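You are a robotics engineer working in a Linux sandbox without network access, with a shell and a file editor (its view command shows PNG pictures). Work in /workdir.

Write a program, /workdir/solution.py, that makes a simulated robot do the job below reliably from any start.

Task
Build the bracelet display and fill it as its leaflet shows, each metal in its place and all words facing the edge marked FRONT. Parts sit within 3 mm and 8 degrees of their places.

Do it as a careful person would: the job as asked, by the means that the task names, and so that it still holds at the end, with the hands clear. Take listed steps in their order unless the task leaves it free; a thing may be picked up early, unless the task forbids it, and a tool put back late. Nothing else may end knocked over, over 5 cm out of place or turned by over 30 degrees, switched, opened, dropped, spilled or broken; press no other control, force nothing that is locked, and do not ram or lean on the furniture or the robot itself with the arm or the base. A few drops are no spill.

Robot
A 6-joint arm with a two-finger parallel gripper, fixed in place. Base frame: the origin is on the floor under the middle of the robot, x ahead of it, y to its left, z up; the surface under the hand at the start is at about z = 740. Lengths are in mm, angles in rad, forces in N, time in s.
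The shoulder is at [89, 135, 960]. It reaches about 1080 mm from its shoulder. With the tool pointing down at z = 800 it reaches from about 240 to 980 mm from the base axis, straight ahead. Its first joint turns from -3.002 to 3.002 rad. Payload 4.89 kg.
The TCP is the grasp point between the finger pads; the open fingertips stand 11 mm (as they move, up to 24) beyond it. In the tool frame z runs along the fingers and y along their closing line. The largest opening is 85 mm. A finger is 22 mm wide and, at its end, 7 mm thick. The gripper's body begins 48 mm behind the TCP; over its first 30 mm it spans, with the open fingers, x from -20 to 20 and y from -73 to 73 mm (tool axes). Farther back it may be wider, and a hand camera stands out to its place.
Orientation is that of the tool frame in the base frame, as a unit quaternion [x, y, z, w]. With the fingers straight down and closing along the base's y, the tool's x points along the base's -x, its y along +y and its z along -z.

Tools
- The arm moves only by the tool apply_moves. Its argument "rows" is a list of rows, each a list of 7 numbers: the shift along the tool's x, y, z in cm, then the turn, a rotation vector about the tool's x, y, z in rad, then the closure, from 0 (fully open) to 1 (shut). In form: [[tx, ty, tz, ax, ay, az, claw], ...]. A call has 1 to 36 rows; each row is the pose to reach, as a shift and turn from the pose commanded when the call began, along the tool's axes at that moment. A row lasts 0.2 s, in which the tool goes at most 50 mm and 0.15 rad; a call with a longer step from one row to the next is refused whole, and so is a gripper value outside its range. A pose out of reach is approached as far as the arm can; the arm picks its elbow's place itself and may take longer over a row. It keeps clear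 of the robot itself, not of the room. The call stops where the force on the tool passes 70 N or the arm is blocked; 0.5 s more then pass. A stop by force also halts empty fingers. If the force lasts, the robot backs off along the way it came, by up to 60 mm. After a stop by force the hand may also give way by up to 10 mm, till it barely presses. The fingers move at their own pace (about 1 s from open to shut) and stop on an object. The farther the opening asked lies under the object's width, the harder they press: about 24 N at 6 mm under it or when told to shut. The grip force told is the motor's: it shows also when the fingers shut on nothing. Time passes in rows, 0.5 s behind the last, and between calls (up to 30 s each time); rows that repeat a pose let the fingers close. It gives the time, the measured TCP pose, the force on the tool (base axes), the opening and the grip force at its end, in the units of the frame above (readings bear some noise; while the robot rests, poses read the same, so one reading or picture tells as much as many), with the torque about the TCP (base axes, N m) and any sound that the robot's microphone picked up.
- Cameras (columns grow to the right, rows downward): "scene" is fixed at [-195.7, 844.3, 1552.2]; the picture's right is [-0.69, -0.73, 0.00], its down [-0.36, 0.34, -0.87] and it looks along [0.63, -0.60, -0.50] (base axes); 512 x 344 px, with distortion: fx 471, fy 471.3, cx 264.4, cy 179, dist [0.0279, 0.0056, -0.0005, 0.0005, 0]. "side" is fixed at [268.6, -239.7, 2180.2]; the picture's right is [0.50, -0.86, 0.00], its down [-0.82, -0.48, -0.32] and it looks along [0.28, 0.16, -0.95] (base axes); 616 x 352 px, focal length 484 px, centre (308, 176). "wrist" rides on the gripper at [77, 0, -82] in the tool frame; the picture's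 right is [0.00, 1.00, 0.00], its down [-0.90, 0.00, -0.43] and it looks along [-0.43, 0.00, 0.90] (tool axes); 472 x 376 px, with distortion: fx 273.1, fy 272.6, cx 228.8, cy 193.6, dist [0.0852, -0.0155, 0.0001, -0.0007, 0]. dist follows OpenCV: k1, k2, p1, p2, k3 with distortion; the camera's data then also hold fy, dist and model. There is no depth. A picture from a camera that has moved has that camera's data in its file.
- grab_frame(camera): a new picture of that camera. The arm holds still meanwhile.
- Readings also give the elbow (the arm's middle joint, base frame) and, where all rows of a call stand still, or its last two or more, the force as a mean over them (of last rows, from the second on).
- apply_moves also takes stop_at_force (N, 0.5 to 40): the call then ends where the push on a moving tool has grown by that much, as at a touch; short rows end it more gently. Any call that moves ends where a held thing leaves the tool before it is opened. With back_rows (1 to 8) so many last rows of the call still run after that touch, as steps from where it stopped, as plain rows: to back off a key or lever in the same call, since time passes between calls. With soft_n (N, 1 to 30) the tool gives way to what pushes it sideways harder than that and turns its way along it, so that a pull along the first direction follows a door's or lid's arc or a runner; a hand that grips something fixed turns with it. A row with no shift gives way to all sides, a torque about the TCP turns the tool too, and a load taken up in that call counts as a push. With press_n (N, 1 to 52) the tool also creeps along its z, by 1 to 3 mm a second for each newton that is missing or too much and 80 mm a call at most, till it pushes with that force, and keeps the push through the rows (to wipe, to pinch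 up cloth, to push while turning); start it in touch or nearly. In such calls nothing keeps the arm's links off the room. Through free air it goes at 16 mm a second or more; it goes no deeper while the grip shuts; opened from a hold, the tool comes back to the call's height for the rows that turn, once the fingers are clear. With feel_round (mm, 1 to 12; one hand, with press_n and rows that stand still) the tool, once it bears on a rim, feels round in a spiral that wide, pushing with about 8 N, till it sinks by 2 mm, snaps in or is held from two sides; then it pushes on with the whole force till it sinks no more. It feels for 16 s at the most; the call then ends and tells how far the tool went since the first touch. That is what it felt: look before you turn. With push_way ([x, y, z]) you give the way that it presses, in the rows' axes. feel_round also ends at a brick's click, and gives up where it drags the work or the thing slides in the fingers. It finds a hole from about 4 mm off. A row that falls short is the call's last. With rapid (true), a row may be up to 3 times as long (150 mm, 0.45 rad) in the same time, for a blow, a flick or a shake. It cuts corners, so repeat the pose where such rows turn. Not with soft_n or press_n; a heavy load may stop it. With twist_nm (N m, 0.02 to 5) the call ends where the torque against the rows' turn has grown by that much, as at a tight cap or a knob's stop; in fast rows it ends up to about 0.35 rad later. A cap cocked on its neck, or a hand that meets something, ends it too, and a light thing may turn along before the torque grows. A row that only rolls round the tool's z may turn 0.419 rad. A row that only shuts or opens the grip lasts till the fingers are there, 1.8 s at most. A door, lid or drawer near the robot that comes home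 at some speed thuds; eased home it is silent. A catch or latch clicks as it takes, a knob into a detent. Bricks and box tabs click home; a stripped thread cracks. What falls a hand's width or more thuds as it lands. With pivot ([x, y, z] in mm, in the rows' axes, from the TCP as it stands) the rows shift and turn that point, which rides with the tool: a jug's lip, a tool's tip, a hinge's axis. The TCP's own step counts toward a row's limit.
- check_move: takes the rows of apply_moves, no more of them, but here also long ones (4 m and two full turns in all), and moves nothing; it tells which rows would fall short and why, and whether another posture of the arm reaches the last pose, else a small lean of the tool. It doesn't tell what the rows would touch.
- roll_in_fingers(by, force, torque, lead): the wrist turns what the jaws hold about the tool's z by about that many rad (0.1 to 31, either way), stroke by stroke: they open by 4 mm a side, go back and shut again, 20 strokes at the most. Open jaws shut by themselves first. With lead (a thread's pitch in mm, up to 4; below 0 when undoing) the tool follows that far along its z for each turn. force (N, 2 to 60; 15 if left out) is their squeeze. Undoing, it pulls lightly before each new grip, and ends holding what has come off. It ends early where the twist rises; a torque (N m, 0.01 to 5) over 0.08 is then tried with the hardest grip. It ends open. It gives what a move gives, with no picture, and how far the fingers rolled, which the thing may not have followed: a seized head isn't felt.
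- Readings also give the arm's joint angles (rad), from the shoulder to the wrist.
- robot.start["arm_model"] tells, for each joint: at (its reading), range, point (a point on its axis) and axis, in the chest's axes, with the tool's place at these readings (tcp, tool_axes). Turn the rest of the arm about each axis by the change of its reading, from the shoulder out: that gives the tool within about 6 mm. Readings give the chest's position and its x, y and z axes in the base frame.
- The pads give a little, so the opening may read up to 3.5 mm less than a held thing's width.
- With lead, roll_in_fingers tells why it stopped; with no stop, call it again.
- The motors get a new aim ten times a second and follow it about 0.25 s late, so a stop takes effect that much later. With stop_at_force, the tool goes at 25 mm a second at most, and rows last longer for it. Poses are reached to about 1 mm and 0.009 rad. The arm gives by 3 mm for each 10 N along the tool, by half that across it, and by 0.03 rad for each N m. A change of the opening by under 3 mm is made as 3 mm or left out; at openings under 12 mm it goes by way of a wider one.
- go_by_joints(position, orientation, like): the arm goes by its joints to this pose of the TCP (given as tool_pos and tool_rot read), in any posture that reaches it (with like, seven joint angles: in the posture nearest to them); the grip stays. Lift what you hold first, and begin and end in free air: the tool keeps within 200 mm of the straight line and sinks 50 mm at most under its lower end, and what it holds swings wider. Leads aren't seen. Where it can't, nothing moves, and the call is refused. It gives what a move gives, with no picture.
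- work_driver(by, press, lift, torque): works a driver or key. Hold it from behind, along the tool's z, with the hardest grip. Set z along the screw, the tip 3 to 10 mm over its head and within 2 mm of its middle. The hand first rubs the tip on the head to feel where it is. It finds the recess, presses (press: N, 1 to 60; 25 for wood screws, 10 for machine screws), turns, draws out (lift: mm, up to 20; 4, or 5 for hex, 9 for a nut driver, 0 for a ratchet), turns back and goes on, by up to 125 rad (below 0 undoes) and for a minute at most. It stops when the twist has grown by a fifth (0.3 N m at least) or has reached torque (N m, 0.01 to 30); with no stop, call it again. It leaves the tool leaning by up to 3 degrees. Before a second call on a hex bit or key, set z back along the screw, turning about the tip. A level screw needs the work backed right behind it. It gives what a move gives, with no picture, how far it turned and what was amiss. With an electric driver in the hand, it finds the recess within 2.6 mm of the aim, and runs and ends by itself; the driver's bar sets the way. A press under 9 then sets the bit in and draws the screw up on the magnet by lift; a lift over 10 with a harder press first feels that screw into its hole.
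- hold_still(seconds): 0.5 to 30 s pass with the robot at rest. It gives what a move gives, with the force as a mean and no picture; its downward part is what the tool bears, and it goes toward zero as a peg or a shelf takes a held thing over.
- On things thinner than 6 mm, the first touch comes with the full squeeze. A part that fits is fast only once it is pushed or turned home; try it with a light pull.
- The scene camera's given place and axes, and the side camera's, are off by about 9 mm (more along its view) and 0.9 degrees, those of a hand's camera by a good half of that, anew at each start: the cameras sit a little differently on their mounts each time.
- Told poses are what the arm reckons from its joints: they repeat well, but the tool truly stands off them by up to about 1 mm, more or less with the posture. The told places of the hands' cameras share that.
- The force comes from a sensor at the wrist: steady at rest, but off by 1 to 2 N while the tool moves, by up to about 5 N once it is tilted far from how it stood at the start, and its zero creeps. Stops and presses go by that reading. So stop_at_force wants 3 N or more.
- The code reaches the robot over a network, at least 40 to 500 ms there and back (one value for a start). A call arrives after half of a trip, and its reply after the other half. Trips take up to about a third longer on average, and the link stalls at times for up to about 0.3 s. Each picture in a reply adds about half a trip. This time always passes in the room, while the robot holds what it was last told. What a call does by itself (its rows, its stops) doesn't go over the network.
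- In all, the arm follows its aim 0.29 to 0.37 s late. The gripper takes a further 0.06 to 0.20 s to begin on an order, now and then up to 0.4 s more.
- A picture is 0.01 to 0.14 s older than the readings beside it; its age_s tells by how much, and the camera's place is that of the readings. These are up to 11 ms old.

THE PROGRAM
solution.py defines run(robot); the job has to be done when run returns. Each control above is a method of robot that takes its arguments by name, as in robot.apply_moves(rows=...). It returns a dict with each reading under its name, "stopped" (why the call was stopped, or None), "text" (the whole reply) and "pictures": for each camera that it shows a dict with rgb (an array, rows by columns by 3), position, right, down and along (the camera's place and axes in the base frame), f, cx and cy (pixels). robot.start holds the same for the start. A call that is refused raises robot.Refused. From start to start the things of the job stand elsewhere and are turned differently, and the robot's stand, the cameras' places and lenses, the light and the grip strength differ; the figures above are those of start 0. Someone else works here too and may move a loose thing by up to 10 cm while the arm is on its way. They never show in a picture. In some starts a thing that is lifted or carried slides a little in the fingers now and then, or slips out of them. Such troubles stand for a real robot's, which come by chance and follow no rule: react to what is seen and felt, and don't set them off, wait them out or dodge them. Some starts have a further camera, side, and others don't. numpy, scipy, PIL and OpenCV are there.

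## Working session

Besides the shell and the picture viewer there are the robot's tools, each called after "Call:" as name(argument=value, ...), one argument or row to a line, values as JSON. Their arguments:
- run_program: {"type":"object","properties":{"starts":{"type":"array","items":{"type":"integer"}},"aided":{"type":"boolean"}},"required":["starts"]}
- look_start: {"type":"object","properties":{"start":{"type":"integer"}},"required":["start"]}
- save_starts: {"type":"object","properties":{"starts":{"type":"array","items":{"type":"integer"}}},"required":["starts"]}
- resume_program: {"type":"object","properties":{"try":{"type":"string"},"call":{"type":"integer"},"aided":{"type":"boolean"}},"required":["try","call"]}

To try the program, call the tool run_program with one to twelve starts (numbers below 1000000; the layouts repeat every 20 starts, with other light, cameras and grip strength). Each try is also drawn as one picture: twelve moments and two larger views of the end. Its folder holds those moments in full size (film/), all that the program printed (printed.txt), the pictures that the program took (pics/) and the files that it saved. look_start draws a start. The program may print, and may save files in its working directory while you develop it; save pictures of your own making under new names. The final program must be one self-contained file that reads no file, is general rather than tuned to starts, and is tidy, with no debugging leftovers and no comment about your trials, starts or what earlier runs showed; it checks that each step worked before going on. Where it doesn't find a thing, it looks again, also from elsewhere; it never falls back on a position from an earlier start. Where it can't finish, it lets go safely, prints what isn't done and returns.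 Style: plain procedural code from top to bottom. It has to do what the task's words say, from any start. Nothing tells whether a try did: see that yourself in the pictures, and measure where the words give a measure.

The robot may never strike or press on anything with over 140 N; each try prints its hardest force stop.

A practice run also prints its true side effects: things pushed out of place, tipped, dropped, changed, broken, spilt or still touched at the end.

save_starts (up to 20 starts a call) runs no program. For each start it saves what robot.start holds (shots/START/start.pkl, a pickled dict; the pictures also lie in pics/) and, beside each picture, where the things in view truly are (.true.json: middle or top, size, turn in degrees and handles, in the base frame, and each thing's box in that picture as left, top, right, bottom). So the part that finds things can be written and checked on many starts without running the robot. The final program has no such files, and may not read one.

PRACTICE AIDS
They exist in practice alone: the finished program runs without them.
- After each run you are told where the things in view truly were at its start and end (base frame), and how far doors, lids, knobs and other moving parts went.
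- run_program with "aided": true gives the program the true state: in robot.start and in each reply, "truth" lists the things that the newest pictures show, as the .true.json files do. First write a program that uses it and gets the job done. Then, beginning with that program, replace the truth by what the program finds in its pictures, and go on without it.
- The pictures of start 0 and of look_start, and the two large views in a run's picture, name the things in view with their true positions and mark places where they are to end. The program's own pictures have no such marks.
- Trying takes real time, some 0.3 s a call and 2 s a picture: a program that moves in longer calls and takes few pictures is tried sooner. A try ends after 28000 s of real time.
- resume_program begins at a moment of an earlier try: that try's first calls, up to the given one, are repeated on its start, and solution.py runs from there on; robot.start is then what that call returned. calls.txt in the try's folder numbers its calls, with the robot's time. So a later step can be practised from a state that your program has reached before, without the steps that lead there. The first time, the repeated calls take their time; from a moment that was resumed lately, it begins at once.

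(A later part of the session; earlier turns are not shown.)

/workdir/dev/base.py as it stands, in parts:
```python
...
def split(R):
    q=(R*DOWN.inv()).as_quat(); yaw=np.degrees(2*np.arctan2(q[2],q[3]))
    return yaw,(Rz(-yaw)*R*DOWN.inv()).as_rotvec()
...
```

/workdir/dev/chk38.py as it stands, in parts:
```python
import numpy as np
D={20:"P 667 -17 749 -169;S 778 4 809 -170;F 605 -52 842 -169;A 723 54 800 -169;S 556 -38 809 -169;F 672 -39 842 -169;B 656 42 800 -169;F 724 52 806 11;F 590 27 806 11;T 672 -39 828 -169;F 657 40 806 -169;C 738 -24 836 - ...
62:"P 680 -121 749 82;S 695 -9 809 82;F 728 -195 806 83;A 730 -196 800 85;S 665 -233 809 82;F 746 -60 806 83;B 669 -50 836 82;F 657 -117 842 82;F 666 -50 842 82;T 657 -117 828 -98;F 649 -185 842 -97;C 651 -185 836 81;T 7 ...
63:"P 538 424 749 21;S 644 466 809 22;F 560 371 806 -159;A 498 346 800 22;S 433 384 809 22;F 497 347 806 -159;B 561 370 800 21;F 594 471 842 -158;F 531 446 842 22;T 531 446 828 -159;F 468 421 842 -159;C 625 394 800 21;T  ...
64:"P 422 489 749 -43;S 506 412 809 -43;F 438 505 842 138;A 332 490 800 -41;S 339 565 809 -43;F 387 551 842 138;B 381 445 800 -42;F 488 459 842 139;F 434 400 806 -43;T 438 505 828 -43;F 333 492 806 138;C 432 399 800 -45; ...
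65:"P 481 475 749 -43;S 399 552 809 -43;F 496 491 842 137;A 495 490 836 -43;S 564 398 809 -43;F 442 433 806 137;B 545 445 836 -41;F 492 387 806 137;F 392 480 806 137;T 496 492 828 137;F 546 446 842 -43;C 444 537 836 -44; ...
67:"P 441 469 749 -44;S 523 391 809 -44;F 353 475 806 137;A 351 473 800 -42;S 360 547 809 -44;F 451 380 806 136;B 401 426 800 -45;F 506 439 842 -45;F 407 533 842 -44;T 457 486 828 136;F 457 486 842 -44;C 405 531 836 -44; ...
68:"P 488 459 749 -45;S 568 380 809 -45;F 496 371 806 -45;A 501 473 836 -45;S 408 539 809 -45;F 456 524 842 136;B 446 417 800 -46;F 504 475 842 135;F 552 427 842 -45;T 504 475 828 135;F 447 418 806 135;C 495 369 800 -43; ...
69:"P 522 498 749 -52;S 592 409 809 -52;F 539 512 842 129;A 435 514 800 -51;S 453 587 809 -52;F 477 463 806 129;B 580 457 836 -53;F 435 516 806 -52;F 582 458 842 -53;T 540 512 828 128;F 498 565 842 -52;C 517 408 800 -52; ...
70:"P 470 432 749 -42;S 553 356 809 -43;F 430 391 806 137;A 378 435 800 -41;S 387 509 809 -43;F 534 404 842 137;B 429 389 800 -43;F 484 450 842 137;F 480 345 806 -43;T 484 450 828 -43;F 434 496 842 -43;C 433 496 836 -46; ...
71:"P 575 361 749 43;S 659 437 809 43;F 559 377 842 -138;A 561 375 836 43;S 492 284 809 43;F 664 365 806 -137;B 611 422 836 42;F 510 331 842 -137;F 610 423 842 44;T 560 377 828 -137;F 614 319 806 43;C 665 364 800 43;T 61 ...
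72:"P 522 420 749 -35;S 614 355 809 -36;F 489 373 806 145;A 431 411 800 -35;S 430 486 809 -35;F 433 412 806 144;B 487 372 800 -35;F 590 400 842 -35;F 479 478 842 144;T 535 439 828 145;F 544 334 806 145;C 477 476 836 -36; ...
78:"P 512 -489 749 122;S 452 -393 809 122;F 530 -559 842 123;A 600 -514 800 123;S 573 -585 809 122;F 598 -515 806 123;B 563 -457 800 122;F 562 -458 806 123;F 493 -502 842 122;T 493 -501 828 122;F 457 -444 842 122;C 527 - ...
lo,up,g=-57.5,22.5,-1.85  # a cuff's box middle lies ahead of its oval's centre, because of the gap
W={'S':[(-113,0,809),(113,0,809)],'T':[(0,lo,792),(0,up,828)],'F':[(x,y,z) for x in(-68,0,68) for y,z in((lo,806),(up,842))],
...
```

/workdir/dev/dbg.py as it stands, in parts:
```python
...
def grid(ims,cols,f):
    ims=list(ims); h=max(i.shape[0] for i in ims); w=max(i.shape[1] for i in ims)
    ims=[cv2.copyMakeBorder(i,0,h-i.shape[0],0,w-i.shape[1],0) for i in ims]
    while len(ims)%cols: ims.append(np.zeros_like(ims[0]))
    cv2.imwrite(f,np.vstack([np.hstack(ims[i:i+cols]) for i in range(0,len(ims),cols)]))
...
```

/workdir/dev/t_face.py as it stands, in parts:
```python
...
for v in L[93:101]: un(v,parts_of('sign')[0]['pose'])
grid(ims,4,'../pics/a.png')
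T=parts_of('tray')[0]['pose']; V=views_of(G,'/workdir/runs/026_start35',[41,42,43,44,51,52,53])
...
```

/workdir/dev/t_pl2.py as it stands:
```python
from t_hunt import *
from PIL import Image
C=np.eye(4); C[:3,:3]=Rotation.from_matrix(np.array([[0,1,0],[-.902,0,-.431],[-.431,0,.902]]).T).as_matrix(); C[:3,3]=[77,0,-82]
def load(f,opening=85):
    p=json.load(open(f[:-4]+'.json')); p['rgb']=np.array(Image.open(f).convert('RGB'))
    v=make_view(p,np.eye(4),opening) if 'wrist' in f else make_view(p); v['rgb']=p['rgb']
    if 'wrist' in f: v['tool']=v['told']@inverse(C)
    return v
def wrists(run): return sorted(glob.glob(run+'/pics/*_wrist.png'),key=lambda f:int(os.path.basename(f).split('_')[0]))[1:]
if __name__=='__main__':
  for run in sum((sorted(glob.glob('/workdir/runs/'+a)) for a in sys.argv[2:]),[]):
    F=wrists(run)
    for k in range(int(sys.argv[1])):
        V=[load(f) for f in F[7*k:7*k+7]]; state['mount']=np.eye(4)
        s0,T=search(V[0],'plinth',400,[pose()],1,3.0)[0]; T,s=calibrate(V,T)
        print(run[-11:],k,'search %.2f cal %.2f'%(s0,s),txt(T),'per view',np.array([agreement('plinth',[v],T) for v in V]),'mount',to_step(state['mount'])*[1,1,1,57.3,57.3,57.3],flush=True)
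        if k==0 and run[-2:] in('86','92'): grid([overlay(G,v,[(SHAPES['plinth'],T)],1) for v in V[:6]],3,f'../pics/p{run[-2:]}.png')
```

```bash
cd /workdir/dev
python3 - <<'E'
s=open('chk38.py').read(); tail=s[s.index('lo,up,g'):]
D='''import numpy as np
D={86:"P 664 -102 749 8;S 776 -85 809 9;F 727 -69 842 -172;A 605 -169 800 8;S 552 -117 809 9;F 660 -79 842 -171;B 672 -160 800 8;F 739 -148 806 -171;F 605 -168 806 -172;T 660 -79 828 -172;F 593 -88 842 8;C 593 -91 836 8;T 672 -158 792 -172;F 672 -158 806 -172;A 660 -81 836 9;B 728 -70 836 9",
92:"P 522 420 749 -36;S 614 354 809 -35;F 433 412 806 145;A 432 411 800 -35;S 430 486 809 -36;F 488 373 806 145;B 487 371 800 -37;F 589 398 842 144;F 535 438 842 -35;T 534 438 828 144;F 544 333 806 145;C 479 476 836 -37;T 488 373 792 145;F 479 478 842 144;A 534 436 836 -35;B 588 397 836 -35",
93:"P 556 460 749 -39;S 644 389 809 -39;F 570 477 842 140;A 466 458 800 -39;S 469 532 809 -39;F 519 416 806 -39;B 518 415 800 -39;F 467 459 806 141;F 623 434 842 141;T 570 477 828 141;F 518 521 842 141;C 516 519 836 -40;T 519 416 792 141;F 572 373 806 141;A 568 476 836 -37;B 621 432 836 -39",
94:"P 488 460 749 -45;S 568 380 809 -45;F 495 370 806 135;A 502 474 836 -43;S 408 540 809 -45;F 456 524 842 135;B 445 417 800 -45;F 399 467 806 134;F 447 418 806 -45;T 504 475 828 135;F 552 427 842 135;C 493 368 800 -46;T 447 419 792 135;F 504 475 842 135;A 398 466 800 -48;B 551 426 836 -45",
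96:"P 520 415 749 -130;S 447 329 809 -130;F 582 453 842 -131;A 536 404 836 -127;S 594 501 809 -131;F 521 504 806 -131;B 476 454 800 -131;F 477 453 806 -131;F 433 401 806 -132;T 538 401 828 -131;F 538 402 842 -131;C 581 454 836 -132;T 477 453 792 -131;F 494 350 842 49;A 520 505 800 -130;B 493 351 836 -130",
97:"P 537 334 749 -138;S 454 257 809 -138;F 498 376 806 -137;A 548 423 800 -137;S 621 409 809 -138;F 552 317 842 -137;B 497 377 800 -137;F 502 271 842 43;F 603 363 842 -137;T 553 317 828 -138;F 549 421 806 43;C 447 332 800 -140;T 498 376 792 -138;F 448 330 806 -137;A 550 318 836 -137;B 500 272 836 -137",
98:"P 512 -488 749 122;S 452 -392 809 122;F 458 -442 842 122;A 496 -499 836 123;S 572 -584 809 122;F 562 -457 806 122;B 564 -456 800 122;F 525 -400 806 122;F 494 -500 842 122;T 493 -500 828 122;F 530 -557 842 122;C 527 -399 800 120;T 561 -457 792 122;F 597 -515 806 123;A 600 -514 800 122;B 460 -441 836 122",
99:"P 392 523 749 -39;S 479 452 809 -39;F 353 583 842 -40;A 301 521 800 -38;S 304 595 809 -39;F 407 540 842 141;B 458 495 836 -40;F 408 436 806 141;F 302 522 806 141;T 406 541 828 141;F 459 498 842 -40;C 351 582 836 -44;T 355 479 792 141;F 356 479 806 140;A 405 539 836 -39;B 355 478 800 -40",
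100:"P 667 -17 749 -169;S 556 -38 809 -169;F 605 -52 842 -169;A 672 -37 836 -169;S 778 4 809 -169;F 671 -39 842 -169;B 605 -49 836 -167;F 657 40 806 11;F 723 53 806 11;T 672 -40 828 -169;F 738 -27 842 -169;C 738 -25 836 -168;T 657 40 792 -169;F 590 27 806 -169;A 723 54 800 -166;B 656 42 800 -169",
101:"P 478 462 749 -41;S 563 388 809 -41;F 388 463 806 139;A 491 476 836 -40;S 392 536 809 -41;F 493 478 842 139;B 542 432 836 -41;F 490 373 806 139;F 544 434 842 -44;T 493 478 828 139;F 441 523 842 -41;C 489 372 800 -40;T 440 418 792 139;F 440 418 806 -41;A 386 462 800 -41;B 438 416 800 -41",
102:"P 680 -121 749 82;S 695 -9 809 82;F 727 -195 806 82;A 729 -196 800 84;S 664 -233 809 82;F 745 -61 806 82;B 737 -129 800 79;F 647 -185 842 82;F 666 -51 842 82;T 657 -118 828 82;F 657 -118 842 -98;C 649 -186 836 80;T 736 -128 792 82;F 736 -128 806 -97;A 659 -119 836 81;B 668 -51 836 82",
106:"P 664 -102 749 8;S 775 -85 809 8;F 728 -70 842 -172;A 605 -171 800 7;S 552 -118 809 8;F 739 -149 806 -171;B 672 -161 800 10;F 594 -90 842 -172;F 661 -80 842 -172;T 661 -80 828 -172;F 672 -158 806 9;C 594 -92 836 6;T 672 -159 792 -171;F 605 -169 806 -172;A 662 -82 836 9;B 727 -72 836 9"}
'''
open('chk41.py','w').write(D+tail)
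E
python3 chk41.py | cut -c1-52
cat > t_end.py <<'E'
from t_pl2 import *
ims=[]
for run in sorted(glob.glob('/workdir/runs/'+sys.argv[1]),key=lambda r:int(r.split('start')[1])):
    im=cv2.imread(wrists(run)[-3])[::-1,::-1]; im=np.uint8(255*(im/255.)**.7)[20:330,40:430].copy(); cv2.putText(im,run.split('start')[1],(5,300),0,.7,(0,255,255),2); ims.append(im)
grid(ims,4,'../pics/a.png')
E
python3 t_end.py '041*'; ls ../runs/041_start106/film
```

```text
86 max 2.1 mm B [-0.2  2.1  0. ] max 1 deg steps [ar
92 max 1.5 mm F [ 0.7 -1.3  0. ] max 1 deg steps [ar
93 max 1.5 mm B [ 0.1 -1.5  0. ] max 2 deg steps [ar
94 max 2.2 mm C [ 0.6 -2.2  0. ] max 3 deg steps [ar
96 max 2.3 mm A [-1.9 -1.3  0. ] max 3 deg steps [ar
97 max 1.7 mm S [0.2 1.7 0. ] max 2 deg steps [array
98 max 1.8 mm B [-0.4 -1.7  0. ] max 2 deg steps [ar
99 max 1.6 mm A [-1.5  0.5  0. ] max 5 deg steps [ar
100 max 1.5 mm B [-1.  -1.1  0. ] max 3 deg steps [a
101 max 1.9 mm F [-0.6 -1.8  0. ] max 3 deg steps [a
102 max 1.8 mm B [0.  1.8 0. ] max 3 deg steps [arra
106 max 1.6 mm S [-0.7  1.4  0. ] max 2 deg steps [a
00_0s.png
01_54s.png
02_124s.png
03_268s.png
04_374s.png
05_575s.png
06_822s.png
07_1192s.png
08_1394s.png
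09_1720s.png
10_2019s.png
11_2380s.png
```

View /workdir/pics/a.png

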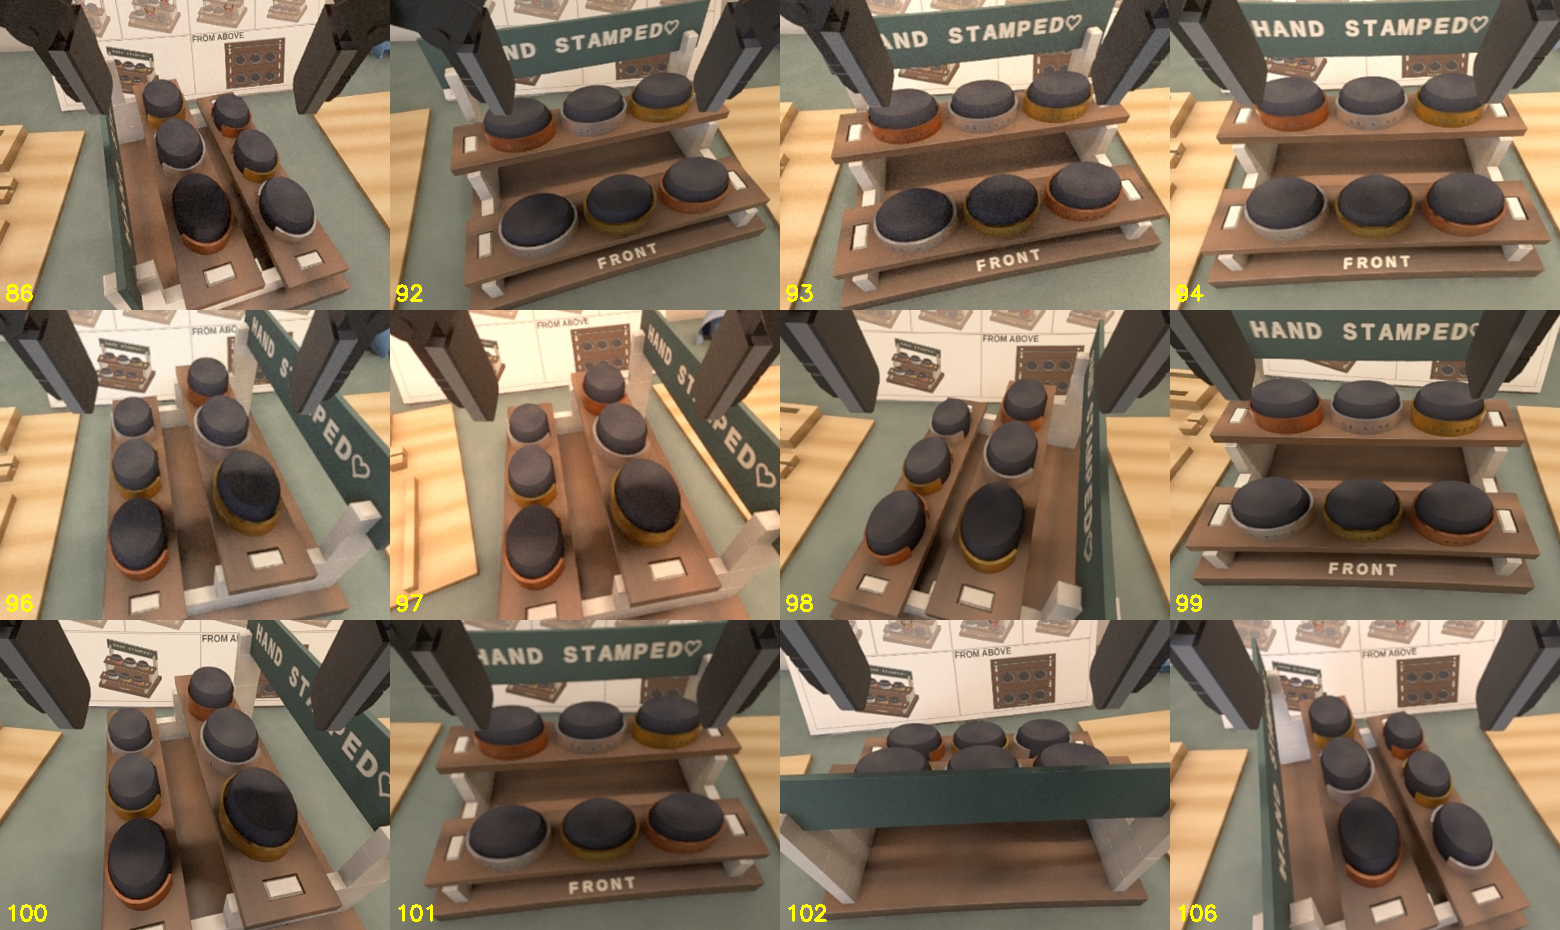

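```bash
cd /workdir/dev; md5sum ../solution.py
```

```text
5762824697462d4d7d7eb3aac113c9af  ../solution.py
```

Call:
run_program(
  starts=[203,304,405,507,608,709,810,911,1015,1112,1216,1319],
)

```text
start 203: the program ran to its end; ended at 1546 s after 955 calls; force stops 0; side effects: none; picture: runs/042_start203/film.png
truly, at the start (base frame, mm): display plinth middle [538.0, 424.0, 749.0], turned 21.0 degrees; stepped side middle [396.0, 748.0, 815.0], turned 46.0 degrees; cuff former middle [743.0, 336.0, 761.0], turned -46.0 degrees; aluminium wide cuff middle [664.0, 189.0, 755.0], turned -179.0 degrees; stepped side middle [425.0, 778.0, 815.0], turned 46.0 degrees; cuff former middle [806.0, 271.0, 761.0], turned -46.0 degrees; brass wide cuff middle [648.0, 40.0, 747.0], turned -158.0 degrees; cuff former middle [868.0, 206.0, 761.0], turned -46.0 degrees; cuff former middle [928.0, 242.0, 761.0], turned 47.0 degrees; display step middle [318.0, 667.0, 766.0], turned -44.0 degrees; cuff former middle [794.0, 384.0, 761.0], turned -46.0 degrees; copper wide cuff middle [816.0, 156.0, 755.0], turned -46.0 degrees; display step middle [262.0, 610.0, 766.0], turned -44.0 degrees; cuff former middle [856.0, 320.0, 761.0], turned -46.0 degrees; aluminium wide cuff middle [691.0, 286.0, 755.0], turned -46.0 degrees; brass wide cuff middle [754.0, 221.0, 755.0], turned -46.0 degrees
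truly, at the end (base frame, mm): display plinth middle [538.0, 425.0, 749.0], turned 21.0 degrees; stepped side middle [643.0, 466.0, 809.0], turned 21.0 degrees; cuff former middle [496.0, 347.0, 806.0], turned -159.0 degrees; aluminium wide cuff middle [496.0, 345.0, 800.0], turned 21.0 degrees; stepped side middle [432.0, 385.0, 809.0], turned 21.0 degrees; cuff former middle [559.0, 371.0, 806.0], turned -158.0 degrees; brass wide cuff middle [560.0, 370.0, 800.0], turned 23.0 degrees; cuff former middle [594.0, 471.0, 842.0], turned -159.0 degrees; cuff former middle [531.0, 446.0, 842.0], turned 21.0 degrees; display step middle [530.0, 447.0, 828.0], turned -159.0 degrees; cuff former middle [467.0, 422.0, 842.0], turned -159.0 degrees; copper wide cuff middle [624.0, 394.0, 800.0], turned 21.0 degrees; display step middle [559.0, 372.0, 792.0], turned -159.0 degrees; cuff former middle [623.0, 396.0, 806.0], turned -159.0 degrees; aluminium wide cuff middle [531.0, 445.0, 836.0], turned 22.0 degrees; brass wide cuff middle [594.0, 470.0, 836.0], turned 22.0 degrees
The display is built and filled.

start 304: the program ran to its end; ended at 2261 s after 1194 calls; force stops 0; side effects: none; picture: runs/042_start304/film.png
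truly, at the start (base frame, mm): display plinth middle [422.0, 489.0, 749.0], turned -43.0 degrees; stepped side middle [282.0, 796.0, 815.0], turned 48.0 degrees; cuff former middle [665.0, 353.0, 761.0], turned -75.0 degrees; aluminium wide cuff middle [433.0, 256.0, 747.0], turned 96.0 degrees; stepped side middle [310.0, 828.0, 815.0], turned 48.0 degrees; cuff former middle [752.0, 264.0, 761.0], turned 171.0 degrees; brass wide cuff middle [539.0, 142.0, 747.0], turned -74.0 degrees; cuff former middle [798.0, 198.0, 758.0], turned -50.0 degrees; cuff former middle [828.0, 314.0, 761.0], turned 76.0 degrees; display step middle [207.0, 713.0, 766.0], turned -42.0 degrees; cuff former middle [686.0, 424.0, 761.0], turned -45.0 degrees; copper wide cuff middle [713.0, 196.0, 755.0], turned -45.0 degrees; display step middle [154.0, 654.0, 766.0], turned -42.0 degrees; cuff former middle [750.0, 360.0, 761.0], turned -45.0 degrees; aluminium wide cuff middle [586.0, 324.0, 755.0], turned -45.0 degrees; brass wide cuff middle [620.0, 236.0, 755.0], turned -145.0 degrees
truly, at the end (base frame, mm): display plinth middle [422.0, 489.0, 749.0], turned -43.0 degrees; stepped side middle [506.0, 413.0, 809.0], turned -43.0 degrees; cuff former middle [388.0, 552.0, 842.0], turned -43.0 degrees; aluminium wide cuff middle [436.0, 505.0, 836.0], turned -41.0 degrees; stepped side middle [340.0, 566.0, 809.0], turned -43.0 degrees; cuff former middle [334.0, 493.0, 806.0], turned -43.0 degrees; brass wide cuff middle [384.0, 446.0, 800.0], turned -43.0 degrees; cuff former middle [488.0, 460.0, 842.0], turned 137.0 degrees; cuff former middle [385.0, 448.0, 806.0], turned -43.0 degrees; display step middle [438.0, 507.0, 828.0], turned 137.0 degrees; cuff former middle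 [435.0, 402.0, 806.0], turned 138.0 degrees; copper wide cuff middle [434.0, 401.0, 800.0], turned -42.0 degrees; display step middle [384.0, 447.0, 792.0], turned 137.0 degrees; cuff former middle [438.0, 507.0, 842.0], turned 137.0 degrees; aluminium wide cuff middle [334.0, 491.0, 800.0], turned -40.0 degrees; brass wide cuff middle [487.0, 459.0, 836.0], turned -42.0 degrees
The cuff slipped out of the fingers.
The display is built and filled.

start 405: the program ran to its end; ended at 2298 s after 1234 calls; force stops 0; side effects: none; picture: runs/042_start405/film.png
truly, at the start (base frame, mm): display plinth middle [481.0, 475.0, 749.0], turned -43.0 degrees; stepped side middle [372.0, 776.0, 815.0], turned 45.0 degrees; cuff former middle [692.0, 400.0, 761.0], turned -168.0 degrees; aluminium wide cuff middle [575.0, 243.0, 753.0], turned -118.0 degrees; stepped side middle [402.0, 806.0, 815.0], turned 45.0 degrees; cuff former middle [771.0, 311.0, 761.0], turned -45.0 degrees; brass wide cuff middle [634.0, 172.0, 752.0], turned 74.0 degrees; cuff former middle [843.0, 236.0, 761.0], turned -39.0 degrees; cuff former middle [884.0, 297.0, 761.0], turned -45.0 degrees; display step middle [293.0, 697.0, 766.0], turned -45.0 degrees; cuff former middle [759.0, 447.0, 761.0], turned 27.0 degrees; copper wide cuff middle [783.0, 197.0, 755.0], turned -45.0 degrees; display step middle [237.0, 640.0, 766.0], turned -45.0 degrees; cuff former middle [820.0, 361.0, 761.0], turned -45.0 degrees; aluminium wide cuff middle [656.0, 324.0, 755.0], turned -45.0 degrees; brass wide cuff middle [720.0, 260.0, 755.0], turned -45.0 degrees
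truly, at the end (base frame, mm): display plinth middle [481.0, 475.0, 749.0], turned -43.0 degrees; stepped side middle [564.0, 399.0, 809.0], turned -43.0 degrees; cuff former middle [497.0, 492.0, 842.0], turned 138.0 degrees; aluminium wide cuff middle [496.0, 491.0, 836.0], turned -40.0 degrees; stepped side middle [399.0, 553.0, 809.0], turned -43.0 degrees; cuff former middle [447.0, 538.0, 842.0], turned 138.0 degrees; brass wide cuff middle [546.0, 444.0, 836.0], turned -40.0 degrees; cuff former middle [393.0, 480.0, 806.0], turned 137.0 degrees; cuff former middle [442.0, 433.0, 806.0], turned 138.0 degrees; display step middle [497.0, 492.0, 828.0], turned 137.0 degrees; cuff former middle [547.0, 446.0, 842.0], turned -42.0 degrees; copper wide cuff middle [446.0, 537.0, 836.0], turned -45.0 degrees; display step middle [442.0, 433.0, 792.0], turned 137.0 degrees; cuff former middle [492.0, 387.0, 806.0], turned 138.0 degrees; aluminium wide cuff middle [391.0, 479.0, 800.0], turned -42.0 degrees; brass wide cuff middle [441.0, 432.0, 800.0], turned -42.0 degrees
The step slipped out of the fingers.
The step slipped out of the fingers.
The former slipped out of the fingers.
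The display is built and filled.

start 507: the program ran to its end; ended at 1631 s after 989 calls; force stops 0; side effects: none; picture: runs/042_start507/film.png
truly, at the start (base frame, mm): display plinth middle [441.0, 469.0, 749.0], turned -44.0 degrees; stepped side middle [282.0, 790.0, 815.0], turned 44.0 degrees; cuff former middle [636.0, 375.0, 761.0], turned -45.0 degrees; aluminium wide cuff middle [464.0, 177.0, 747.0], turned 15.0 degrees; stepped side middle [312.0, 819.0, 815.0], turned 44.0 degrees; cuff former middle [700.0, 311.0, 761.0], turned -45.0 degrees; brass wide cuff middle [391.0, 256.0, 747.0], turned 22.0 degrees; cuff former middle [810.0, 213.0, 758.0], turned 93.0 degrees; cuff former middle [859.0, 315.0, 759.0], turned 86.0 degrees; display step middle [202.0, 712.0, 766.0], turned -46.0 degrees; cuff former middle [662.0, 483.0, 758.0], turned -79.0 degrees; copper wide cuff middle [713.0, 197.0, 755.0], turned -45.0 degrees; display step middle [144.0, 656.0, 766.0], turned -46.0 degrees; cuff former middle [783.0, 356.0, 761.0], turned -59.0 degrees; aluminium wide cuff middle [541.0, 280.0, 755.0], turned 176.0 degrees; brass wide cuff middle [649.0, 260.0, 755.0], turned -45.0 degrees
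truly, at the end (base frame, mm): display plinth middle [441.0, 469.0, 749.0], turned -44.0 degrees; stepped side middle [523.0, 391.0, 809.0], turned -44.0 degrees; cuff former middle [451.0, 379.0, 806.0], turned 137.0 degrees; aluminium wide cuff middle [455.0, 482.0, 836.0], turned -43.0 degrees; stepped side middle [360.0, 547.0, 809.0], turned -43.0 degrees; cuff former middle [402.0, 426.0, 806.0], turned 136.0 degrees; brass wide cuff middle [401.0, 424.0, 800.0], turned -44.0 degrees; cuff former middle [506.0, 437.0, 842.0], turned -44.0 degrees; cuff former middle [407.0, 531.0, 842.0], turned 137.0 degrees; display step middle [457.0, 484.0, 828.0], turned 136.0 degrees; cuff former middle [457.0, 484.0, 842.0], turned 136.0 degrees; copper wide cuff middle [406.0, 529.0, 836.0], turned -44.0 degrees; display step middle [402.0, 426.0, 792.0], turned 136.0 degrees; cuff former middle [353.0, 473.0, 806.0], turned 136.0 degrees; aluminium wide cuff middle [351.0, 471.0, 800.0], turned -44.0 degrees; brass wide cuff middle [505.0, 435.0, 836.0], turned -43.0 degrees
The display is built and filled.

start 608: the program ran to its end; ended at 1914 s after 1057 calls; force stops 0; side effects: none; picture: runs/042_start608/film.png
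truly, at the start (base frame, mm): display plinth middle [488.0, 460.0, 749.0], turned -45.0 degrees; stepped side middle [345.0, 727.0, 815.0], turned 43.0 degrees; cuff former middle [638.0, 344.0, 761.0], turned 171.0 degrees; aluminium wide cuff middle [568.0, 69.0, 747.0], turned -5.0 degrees; stepped side middle [376.0, 756.0, 815.0], turned 43.0 degrees; cuff former middle [734.0, 272.0, 761.0], turned -46.0 degrees; brass wide cuff middle [466.0, 175.0, 747.0], turned -158.0 degrees; cuff former middle [797.0, 208.0, 761.0], turned -46.0 degrees; cuff former middle [901.0, 230.0, 759.0], turned -176.0 degrees; display step middle [263.0, 651.0, 766.0], turned -47.0 degrees; cuff former middle [721.0, 385.0, 761.0], turned -46.0 degrees; copper wide cuff middle [772.0, 139.0, 755.0], turned -72.0 degrees; display step middle [204.0, 597.0, 766.0], turned -47.0 degrees; cuff former middle [818.0, 287.0, 761.0], turned -135.0 degrees; aluminium wide cuff middle [592.0, 249.0, 755.0], turned 10.0 degrees; brass wide cuff middle [642.0, 197.0, 755.0], turned -136.0 degrees
truly, at the end (base frame, mm): display plinth middle [488.0, 460.0, 749.0], turned -45.0 degrees; stepped side middle [568.0, 380.0, 809.0], turned -45.0 degrees; cuff former middle [495.0, 371.0, 806.0], turned -45.0 degrees; aluminium wide cuff middle [398.0, 466.0, 800.0], turned -45.0 degrees; stepped side middle [409.0, 540.0, 809.0], turned -45.0 degrees; cuff former middle [447.0, 419.0, 806.0], turned 134.0 degrees; brass wide cuff middle [446.0, 419.0, 800.0], turned -45.0 degrees; cuff former middle [399.0, 468.0, 806.0], turned 135.0 degrees; cuff former middle [552.0, 429.0, 842.0], turned 135.0 degrees; display step middle [504.0, 476.0, 828.0], turned 135.0 degrees; cuff former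 middle [456.0, 525.0, 842.0], turned 135.0 degrees; copper wide cuff middle [454.0, 524.0, 836.0], turned -47.0 degrees; display step middle [447.0, 419.0, 792.0], turned 135.0 degrees; cuff former middle [504.0, 476.0, 842.0], turned 135.0 degrees; aluminium wide cuff middle [503.0, 474.0, 836.0], turned -44.0 degrees; brass wide cuff middle [550.0, 427.0, 836.0], turned -43.0 degrees
The display is built and filled.

start 709: the program ran to its end; ended at 2166 s after 1040 calls; force stops 0; side effects: none; picture: runs/042_start709/film.png
truly, at the start (base frame, mm): display plinth middle [522.0, 498.0, 749.0], turned -52.0 degrees; stepped side middle [354.0, 796.0, 815.0], turned 53.0 degrees; cuff former middle [707.0, 375.0, 761.0], turned -45.0 degrees; aluminium wide cuff middle [583.0, 145.0, 747.0], turned -103.0 degrees; stepped side middle [380.0, 829.0, 815.0], turned 53.0 degrees; cuff former middle [771.0, 311.0, 761.0], turned -45.0 degrees; brass wide cuff middle [670.0, 211.0, 755.0], turned -45.0 degrees; cuff former middle [849.0, 232.0, 761.0], turned -112.0 degrees; cuff former middle [943.0, 305.0, 758.0], turned 132.0 degrees; display step middle [286.0, 707.0, 766.0], turned -37.0 degrees; cuff former middle [757.0, 424.0, 761.0], turned -45.0 degrees; copper wide cuff middle [783.0, 196.0, 755.0], turned -45.0 degrees; display step middle [238.0, 643.0, 766.0], turned -37.0 degrees; cuff former middle [855.0, 354.0, 761.0], turned -105.0 degrees; aluminium wide cuff middle [656.0, 324.0, 755.0], turned -45.0 degrees; brass wide cuff middle [720.0, 260.0, 755.0], turned -45.0 degrees
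truly, at the end (base frame, mm): display plinth middle [522.0, 498.0, 749.0], turned -52.0 degrees; stepped side middle [592.0, 409.0, 809.0], turned -52.0 degrees; cuff former middle [519.0, 409.0, 806.0], turned 129.0 degrees; aluminium wide cuff middle [539.0, 510.0, 836.0], turned -51.0 degrees; stepped side middle [453.0, 587.0, 809.0], turned -52.0 degrees; cuff former middle [540.0, 512.0, 842.0], turned 129.0 degrees; brass wide cuff middle [581.0, 456.0, 836.0], turned -52.0 degrees; cuff former middle [499.0, 565.0, 842.0], turned -52.0 degrees; cuff former middle [582.0, 458.0, 842.0], turned 127.0 degrees; display step middle [540.0, 511.0, 828.0], turned 128.0 degrees; cuff former middle [477.0, 462.0, 806.0], turned 129.0 degrees; copper wide cuff middle [497.0, 563.0, 836.0], turned -54.0 degrees; display step middle [477.0, 462.0, 792.0], turned 128.0 degrees; cuff former middle [436.0, 515.0, 806.0], turned -51.0 degrees; aluminium wide cuff middle [434.0, 515.0, 800.0], turned -51.0 degrees; brass wide cuff middle [476.0, 461.0, 800.0], turned -52.0 degrees
The former slipped out of the fingers.
The display is built and filled.

start 810: the program ran to its end; ended at 1628 s after 990 calls; force stops 0; side effects: none; picture: runs/042_start810/film.png
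truly, at the start (base frame, mm): display plinth middle [470.0, 433.0, 749.0], turned -42.0 degrees; stepped side middle [316.0, 765.0, 815.0], turned 54.0 degrees; cuff former middle [672.0, 339.0, 761.0], turned -45.0 degrees; aluminium wide cuff middle [529.0, 132.0, 747.0], turned -101.0 degrees; stepped side middle [341.0, 799.0, 815.0], turned 54.0 degrees; cuff former middle [718.0, 277.0, 761.0], turned -56.0 degrees; brass wide cuff middle [611.0, 28.0, 747.0], turned 148.0 degrees; cuff former middle [829.0, 181.0, 761.0], turned -25.0 degrees; cuff former middle [893.0, 264.0, 761.0], turned 19.0 degrees; display step middle [250.0, 674.0, 766.0], turned -36.0 degrees; cuff former middle [758.0, 390.0, 761.0], turned 121.0 degrees; copper wide cuff middle [748.0, 161.0, 755.0], turned -45.0 degrees; display step middle [203.0, 610.0, 766.0], turned -36.0 degrees; cuff former middle [818.0, 305.0, 761.0], turned -48.0 degrees; aluminium wide cuff middle [591.0, 261.0, 755.0], turned 173.0 degrees; brass wide cuff middle [684.0, 225.0, 755.0], turned -45.0 degrees
truly, at the end (base frame, mm): display plinth middle [470.0, 433.0, 749.0], turned -42.0 degrees; stepped side middle [553.0, 357.0, 809.0], turned -42.0 degrees; cuff former middle [485.0, 451.0, 842.0], turned 137.0 degrees; aluminium wide cuff middle [380.0, 436.0, 800.0], turned -42.0 degrees; stepped side middle [387.0, 510.0, 809.0], turned -42.0 degrees; cuff former middle [535.0, 405.0, 842.0], turned 137.0 degrees; brass wide cuff middle [429.0, 390.0, 800.0], turned -43.0 degrees; cuff former middle [431.0, 391.0, 806.0], turned 137.0 degrees; cuff former middle [435.0, 496.0, 842.0], turned -43.0 degrees; display step middle [485.0, 450.0, 828.0], turned 137.0 degrees; cuff former middle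 [481.0, 346.0, 806.0], turned -42.0 degrees; copper wide cuff middle [433.0, 495.0, 836.0], turned -44.0 degrees; display step middle [431.0, 391.0, 792.0], turned 138.0 degrees; cuff former middle [381.0, 437.0, 806.0], turned 138.0 degrees; aluminium wide cuff middle [484.0, 449.0, 836.0], turned -42.0 degrees; brass wide cuff middle [533.0, 403.0, 836.0], turned -42.0 degrees
The display is built and filled.

start 911: the program ran to its end; ended at 1526 s after 956 calls; force stops 0; side effects: none; picture: runs/042_start911/film.png
truly, at the start (base frame, mm): display plinth middle [575.0, 361.0, 749.0], turned 43.0 degrees; stepped side middle [406.0, 675.0, 815.0], turned 45.0 degrees; cuff former middle [721.0, 294.0, 761.0], turned -11.0 degrees; aluminium wide cuff middle [638.0, 34.0, 747.0], turned 25.0 degrees; stepped side middle [436.0, 705.0, 815.0], turned 45.0 degrees; cuff former middle [806.0, 205.0, 761.0], turned -45.0 degrees; brass wide cuff middle [706.0, 104.0, 755.0], turned -45.0 degrees; cuff former middle [870.0, 141.0, 761.0], turned -45.0 degrees; cuff former middle [928.0, 220.0, 761.0], turned -112.0 degrees; display step middle [327.0, 596.0, 766.0], turned -45.0 degrees; cuff former middle [795.0, 346.0, 761.0], turned 137.0 degrees; copper wide cuff middle [847.0, 66.0, 755.0], turned -114.0 degrees; display step middle [270.0, 539.0, 766.0], turned -45.0 degrees; cuff former middle [871.0, 274.0, 761.0], turned -75.0 degrees; aluminium wide cuff middle [639.0, 210.0, 755.0], turned 121.0 degrees; brass wide cuff middle [738.0, 151.0, 755.0], turned 135.0 degrees
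truly, at the end (base frame, mm): display plinth middle [575.0, 361.0, 749.0], turned 43.0 degrees; stepped side middle [658.0, 438.0, 809.0], turned 43.0 degrees; cuff former middle [561.0, 377.0, 842.0], turned -137.0 degrees; aluminium wide cuff middle [567.0, 271.0, 800.0], turned 44.0 degrees; stepped side middle [493.0, 284.0, 809.0], turned 43.0 degrees; cuff former middle [665.0, 365.0, 806.0], turned -136.0 degrees; brass wide cuff middle [616.0, 318.0, 800.0], turned 42.0 degrees; cuff former middle [565.0, 272.0, 806.0], turned -137.0 degrees; cuff former middle [610.0, 423.0, 842.0], turned -136.0 degrees; display step middle [561.0, 377.0, 828.0], turned -137.0 degrees; cuff former middle [615.0, 318.0, 806.0], turned 43.0 degrees; copper wide cuff middle [666.0, 363.0, 800.0], turned 43.0 degrees; display step middle [615.0, 319.0, 792.0], turned -137.0 degrees; cuff former middle [510.0, 331.0, 842.0], turned -137.0 degrees; aluminium wide cuff middle [561.0, 376.0, 836.0], turned 44.0 degrees; brass wide cuff middle [612.0, 422.0, 836.0], turned 45.0 degrees
The display is built and filled.

start 1015: the program ran to its end; ended at 1828 s after 1122 calls; force stops 0; side effects: none; picture: runs/042_start1015/film.png
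truly, at the start (base frame, mm): display plinth middle [661.0, -20.0, 749.0], turned -94.0 degrees; stepped side middle [765.0, 289.0, 815.0], turned 3.0 degrees; cuff former middle [721.0, -211.0, 761.0], turned -27.0 degrees; aluminium wide cuff middle [460.0, -399.0, 747.0], turned 149.0 degrees; stepped side middle [807.0, 291.0, 815.0], turned 3.0 degrees; cuff former middle [707.0, -291.0, 761.0], turned -81.0 degrees; brass wide cuff middle [573.0, -325.0, 755.0], turned -90.0 degrees; cuff former middle [715.0, -415.0, 761.0], turned -90.0 degrees; cuff former middle [804.0, -407.0, 761.0], turned 147.0 degrees; display step middle [653.0, 282.0, 766.0], turned -87.0 degrees; cuff former middle [809.0, -199.0, 761.0], turned -75.0 degrees; copper wide cuff middle [623.0, -432.0, 755.0], turned -170.0 degrees; display step middle [573.0, 278.0, 766.0], turned -87.0 degrees; cuff former middle [778.0, -302.0, 761.0], turned -171.0 degrees; aluminium wide cuff middle [582.0, -212.0, 755.0], turned 144.0 degrees; brass wide cuff middle [643.0, -325.0, 755.0], turned -90.0 degrees
truly, at the end (base frame, mm): display plinth middle [661.0, -20.0, 749.0], turned -94.0 degrees; stepped side middle [654.0, -133.0, 809.0], turned -94.0 degrees; cuff former middle [680.0, -90.0, 842.0], turned -91.0 degrees; aluminium wide cuff middle [607.0, 51.0, 800.0], turned -95.0 degrees; stepped side middle [670.0, 92.0, 809.0], turned -94.0 degrees; cuff former middle [599.0, -85.0, 806.0], turned 86.0 degrees; brass wide cuff middle [602.0, -17.0, 800.0], turned -95.0 degrees; cuff former middle [684.0, -22.0, 842.0], turned 87.0 degrees; cuff former middle [609.0, 51.0, 806.0], turned 86.0 degrees; display step middle [684.0, -22.0, 828.0], turned 86.0 degrees; cuff former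 middle [689.0, 46.0, 842.0], turned 86.0 degrees; copper wide cuff middle [687.0, 47.0, 836.0], turned -94.0 degrees; display step middle [604.0, -17.0, 792.0], turned 86.0 degrees; cuff former middle [604.0, -17.0, 806.0], turned 86.0 degrees; aluminium wide cuff middle [683.0, -23.0, 836.0], turned -93.0 degrees; brass wide cuff middle [677.0, -90.0, 836.0], turned -92.0 degrees
The former slipped out of the fingers.
The display is built and filled.

start 1112: the program ran to its end; ended at 1875 s after 1202 calls; force stops 0; side effects: none; picture: runs/042_start1112/film.png
truly, at the start (base frame, mm): display plinth middle [522.0, 420.0, 749.0], turned -35.0 degrees; stepped side middle [337.0, 734.0, 815.0], turned 54.0 degrees; cuff former middle [707.0, 304.0, 761.0], turned -45.0 degrees; aluminium wide cuff middle [607.0, 204.0, 755.0], turned -45.0 degrees; stepped side middle [362.0, 769.0, 815.0], turned 54.0 degrees; cuff former middle [771.0, 240.0, 761.0], turned -45.0 degrees; brass wide cuff middle [490.0, 190.0, 747.0], turned 72.0 degrees; cuff former middle [747.0, 13.0, 759.0], turned -151.0 degrees; cuff former middle [915.0, 255.0, 759.0], turned 9.0 degrees; display step middle [273.0, 643.0, 766.0], turned -36.0 degrees; cuff former middle [757.0, 354.0, 761.0], turned -45.0 degrees; copper wide cuff middle [783.0, 126.0, 755.0], turned -45.0 degrees; display step middle [226.0, 578.0, 766.0], turned -36.0 degrees; cuff former middle [882.0, 145.0, 759.0], turned -12.0 degrees; aluminium wide cuff middle [656.0, 253.0, 755.0], turned -45.0 degrees; brass wide cuff middle [720.0, 189.0, 755.0], turned -45.0 degrees
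truly, at the end (base frame, mm): display plinth middle [522.0, 420.0, 749.0], turned -36.0 degrees; stepped side middle [614.0, 355.0, 809.0], turned -36.0 degrees; cuff former middle [433.0, 415.0, 806.0], turned 144.0 degrees; aluminium wide cuff middle [533.0, 439.0, 836.0], turned -35.0 degrees; stepped side middle [430.0, 487.0, 809.0], turned -36.0 degrees; cuff former middle [488.0, 375.0, 806.0], turned 144.0 degrees; brass wide cuff middle [486.0, 374.0, 800.0], turned -36.0 degrees; cuff former middle [590.0, 400.0, 842.0], turned 144.0 degrees; cuff former middle [535.0, 440.0, 842.0], turned 144.0 degrees; display step middle [535.0, 440.0, 828.0], turned 144.0 degrees; cuff former middle [543.0, 336.0, 806.0], turned 144.0 degrees; copper wide cuff middle [541.0, 335.0, 800.0], turned -38.0 degrees; display step middle [488.0, 375.0, 792.0], turned 144.0 degrees; cuff former middle [480.0, 479.0, 842.0], turned 142.0 degrees; aluminium wide cuff middle [431.0, 413.0, 800.0], turned -35.0 degrees; brass wide cuff middle [588.0, 398.0, 836.0], turned -35.0 degrees
The display is built and filled.

start 1216: the program ran to its end; ended at 2039 s after 1175 calls; force stops 0; side effects: none; picture: runs/042_start1216/film.png
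truly, at the start (base frame, mm): display plinth middle [520.0, 416.0, 749.0], turned -130.0 degrees; stepped side middle [389.0, 688.0, 815.0], turned 48.0 degrees; cuff former middle [723.0, 296.0, 761.0], turned -45.0 degrees; aluminium wide cuff middle [547.0, 184.0, 752.0], turned -155.0 degrees; stepped side middle [417.0, 719.0, 815.0], turned 48.0 degrees; cuff former middle [771.0, 240.0, 761.0], turned -45.0 degrees; brass wide cuff middle [670.0, 140.0, 755.0], turned -45.0 degrees; cuff former middle [834.0, 177.0, 761.0], turned -45.0 degrees; cuff former middle [922.0, 231.0, 761.0], turned -80.0 degrees; display step middle [314.0, 605.0, 766.0], turned -42.0 degrees; cuff former middle [740.0, 377.0, 761.0], turned -34.0 degrees; copper wide cuff middle [783.0, 126.0, 755.0], turned -45.0 degrees; display step middle [261.0, 545.0, 766.0], turned -42.0 degrees; cuff former middle [829.0, 346.0, 759.0], turned 66.0 degrees; aluminium wide cuff middle [656.0, 253.0, 755.0], turned -45.0 degrees; brass wide cuff middle [720.0, 189.0, 755.0], turned -45.0 degrees
truly, at the end (base frame, mm): display plinth middle [521.0, 415.0, 749.0], turned -130.0 degrees; stepped side middle [447.0, 329.0, 809.0], turned -130.0 degrees; cuff former middle [520.0, 505.0, 806.0], turned -130.0 degrees; aluminium wide cuff middle [536.0, 403.0, 836.0], turned -130.0 degrees; stepped side middle [593.0, 501.0, 809.0], turned -130.0 degrees; cuff former middle [477.0, 453.0, 806.0], turned -130.0 degrees; brass wide cuff middle [475.0, 454.0, 800.0], turned -130.0 degrees; cuff former middle [582.0, 453.0, 842.0], turned 50.0 degrees; cuff former middle [538.0, 401.0, 842.0], turned -131.0 degrees; display step middle [538.0, 401.0, 828.0], turned -130.0 degrees; cuff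 former middle [433.0, 401.0, 806.0], turned -131.0 degrees; copper wide cuff middle [581.0, 454.0, 836.0], turned -130.0 degrees; display step middle [477.0, 453.0, 792.0], turned -130.0 degrees; cuff former middle [493.0, 349.0, 842.0], turned 50.0 degrees; aluminium wide cuff middle [518.0, 506.0, 800.0], turned -127.0 degrees; brass wide cuff middle [492.0, 351.0, 836.0], turned -130.0 degrees
The former slipped out of the fingers.
The cuff slipped out of the fingers.
The display is built and filled.

start 1319: the program ran to its end; ended at 2756 s after 1360 calls; force stops 0; side effects: none; picture: runs/042_start1319/film.png
truly, at the start (base frame, mm): display plinth middle [392.0, 523.0, 749.0], turned -39.0 degrees; stepped side middle [263.0, 820.0, 815.0], turned 46.0 degrees; cuff former middle [592.0, 431.0, 761.0], turned -10.0 degrees; aluminium wide cuff middle [373.0, 278.0, 747.0], turned -109.0 degrees; stepped side middle [292.0, 850.0, 815.0], turned 46.0 degrees; cuff former middle [665.0, 346.0, 761.0], turned -45.0 degrees; brass wide cuff middle [535.0, 106.0, 747.0], turned -16.0 degrees; cuff former middle [728.0, 283.0, 761.0], turned -45.0 degrees; cuff former middle [804.0, 305.0, 761.0], turned 170.0 degrees; display step middle [186.0, 739.0, 766.0], turned -44.0 degrees; cuff former middle [632.0, 516.0, 759.0], turned 45.0 degrees; copper wide cuff middle [644.0, 165.0, 755.0], turned 54.0 degrees; display step middle [130.0, 681.0, 766.0], turned -44.0 degrees; cuff former middle [714.0, 396.0, 761.0], turned -45.0 degrees; aluminium wide cuff middle [550.0, 359.0, 755.0], turned -45.0 degrees; brass wide cuff middle [614.0, 296.0, 755.0], turned -45.0 degrees
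truly, at the end (base frame, mm): display plinth middle [392.0, 523.0, 749.0], turned -39.0 degrees; stepped side middle [481.0, 452.0, 809.0], turned -39.0 degrees; cuff former middle [354.0, 583.0, 842.0], turned 141.0 degrees; aluminium wide cuff middle [303.0, 520.0, 800.0], turned -39.0 degrees; stepped side middle [305.0, 594.0, 809.0], turned -39.0 degrees; cuff former middle [409.0, 435.0, 806.0], turned 141.0 degrees; brass wide cuff middle [459.0, 495.0, 836.0], turned -38.0 degrees; cuff former middle [304.0, 521.0, 806.0], turned -39.0 degrees; cuff former middle [407.0, 540.0, 842.0], turned -39.0 degrees; display step middle [407.0, 540.0, 828.0], turned 141.0 degrees; cuff former middle [460.0, 497.0, 842.0], turned 142.0 degrees; copper wide cuff middle [352.0, 581.0, 836.0], turned -39.0 degrees; display step middle [357.0, 478.0, 792.0], turned -39.0 degrees; cuff former middle [357.0, 478.0, 806.0], turned 141.0 degrees; aluminium wide cuff middle [405.0, 539.0, 836.0], turned -38.0 degrees; brass wide cuff middle [355.0, 476.0, 800.0], turned -40.0 degrees
The step slipped out of the fingers.
The cuff slipped out of the fingers.
The sign slipped out of the fingers.
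The display is built and filled.
```

```bash
cd /workdir; md5sum solution.py; wc -l solution.py; ls; ls -d */042* 2>/dev/null | head -20; cd /workdir/dev; cat t_end.py | head -50; python3 t_end.py '042*'
```

```text
5762824697462d4d7d7eb3aac113c9af  solution.py
1997 solution.py
dev
pics
runs
shots
solution.py
start0
runs/042_start1015
runs/042_start1112
runs/042_start1216
runs/042_start1319
runs/042_start203
runs/042_start304
runs/042_start405
runs/042_start507
runs/042_start608
runs/042_start709
runs/042_start810
runs/042_start911
from t_pl2 import *
ims=[]
for run in sorted(glob.glob('/workdir/runs/'+sys.argv[1]),key=lambda r:int(r.split('start')[1])):
    im=cv2.imread(wrists(run)[-3])[::-1,::-1]; im=np.uint8(255*(im/255.)**.7)[20:330,40:430].copy(); cv2.putText(im,run.split('start')[1],(5,300),0,.7,(0,255,255),2); ims.append(im)
grid(ims,4,'../pics/a.png')
```

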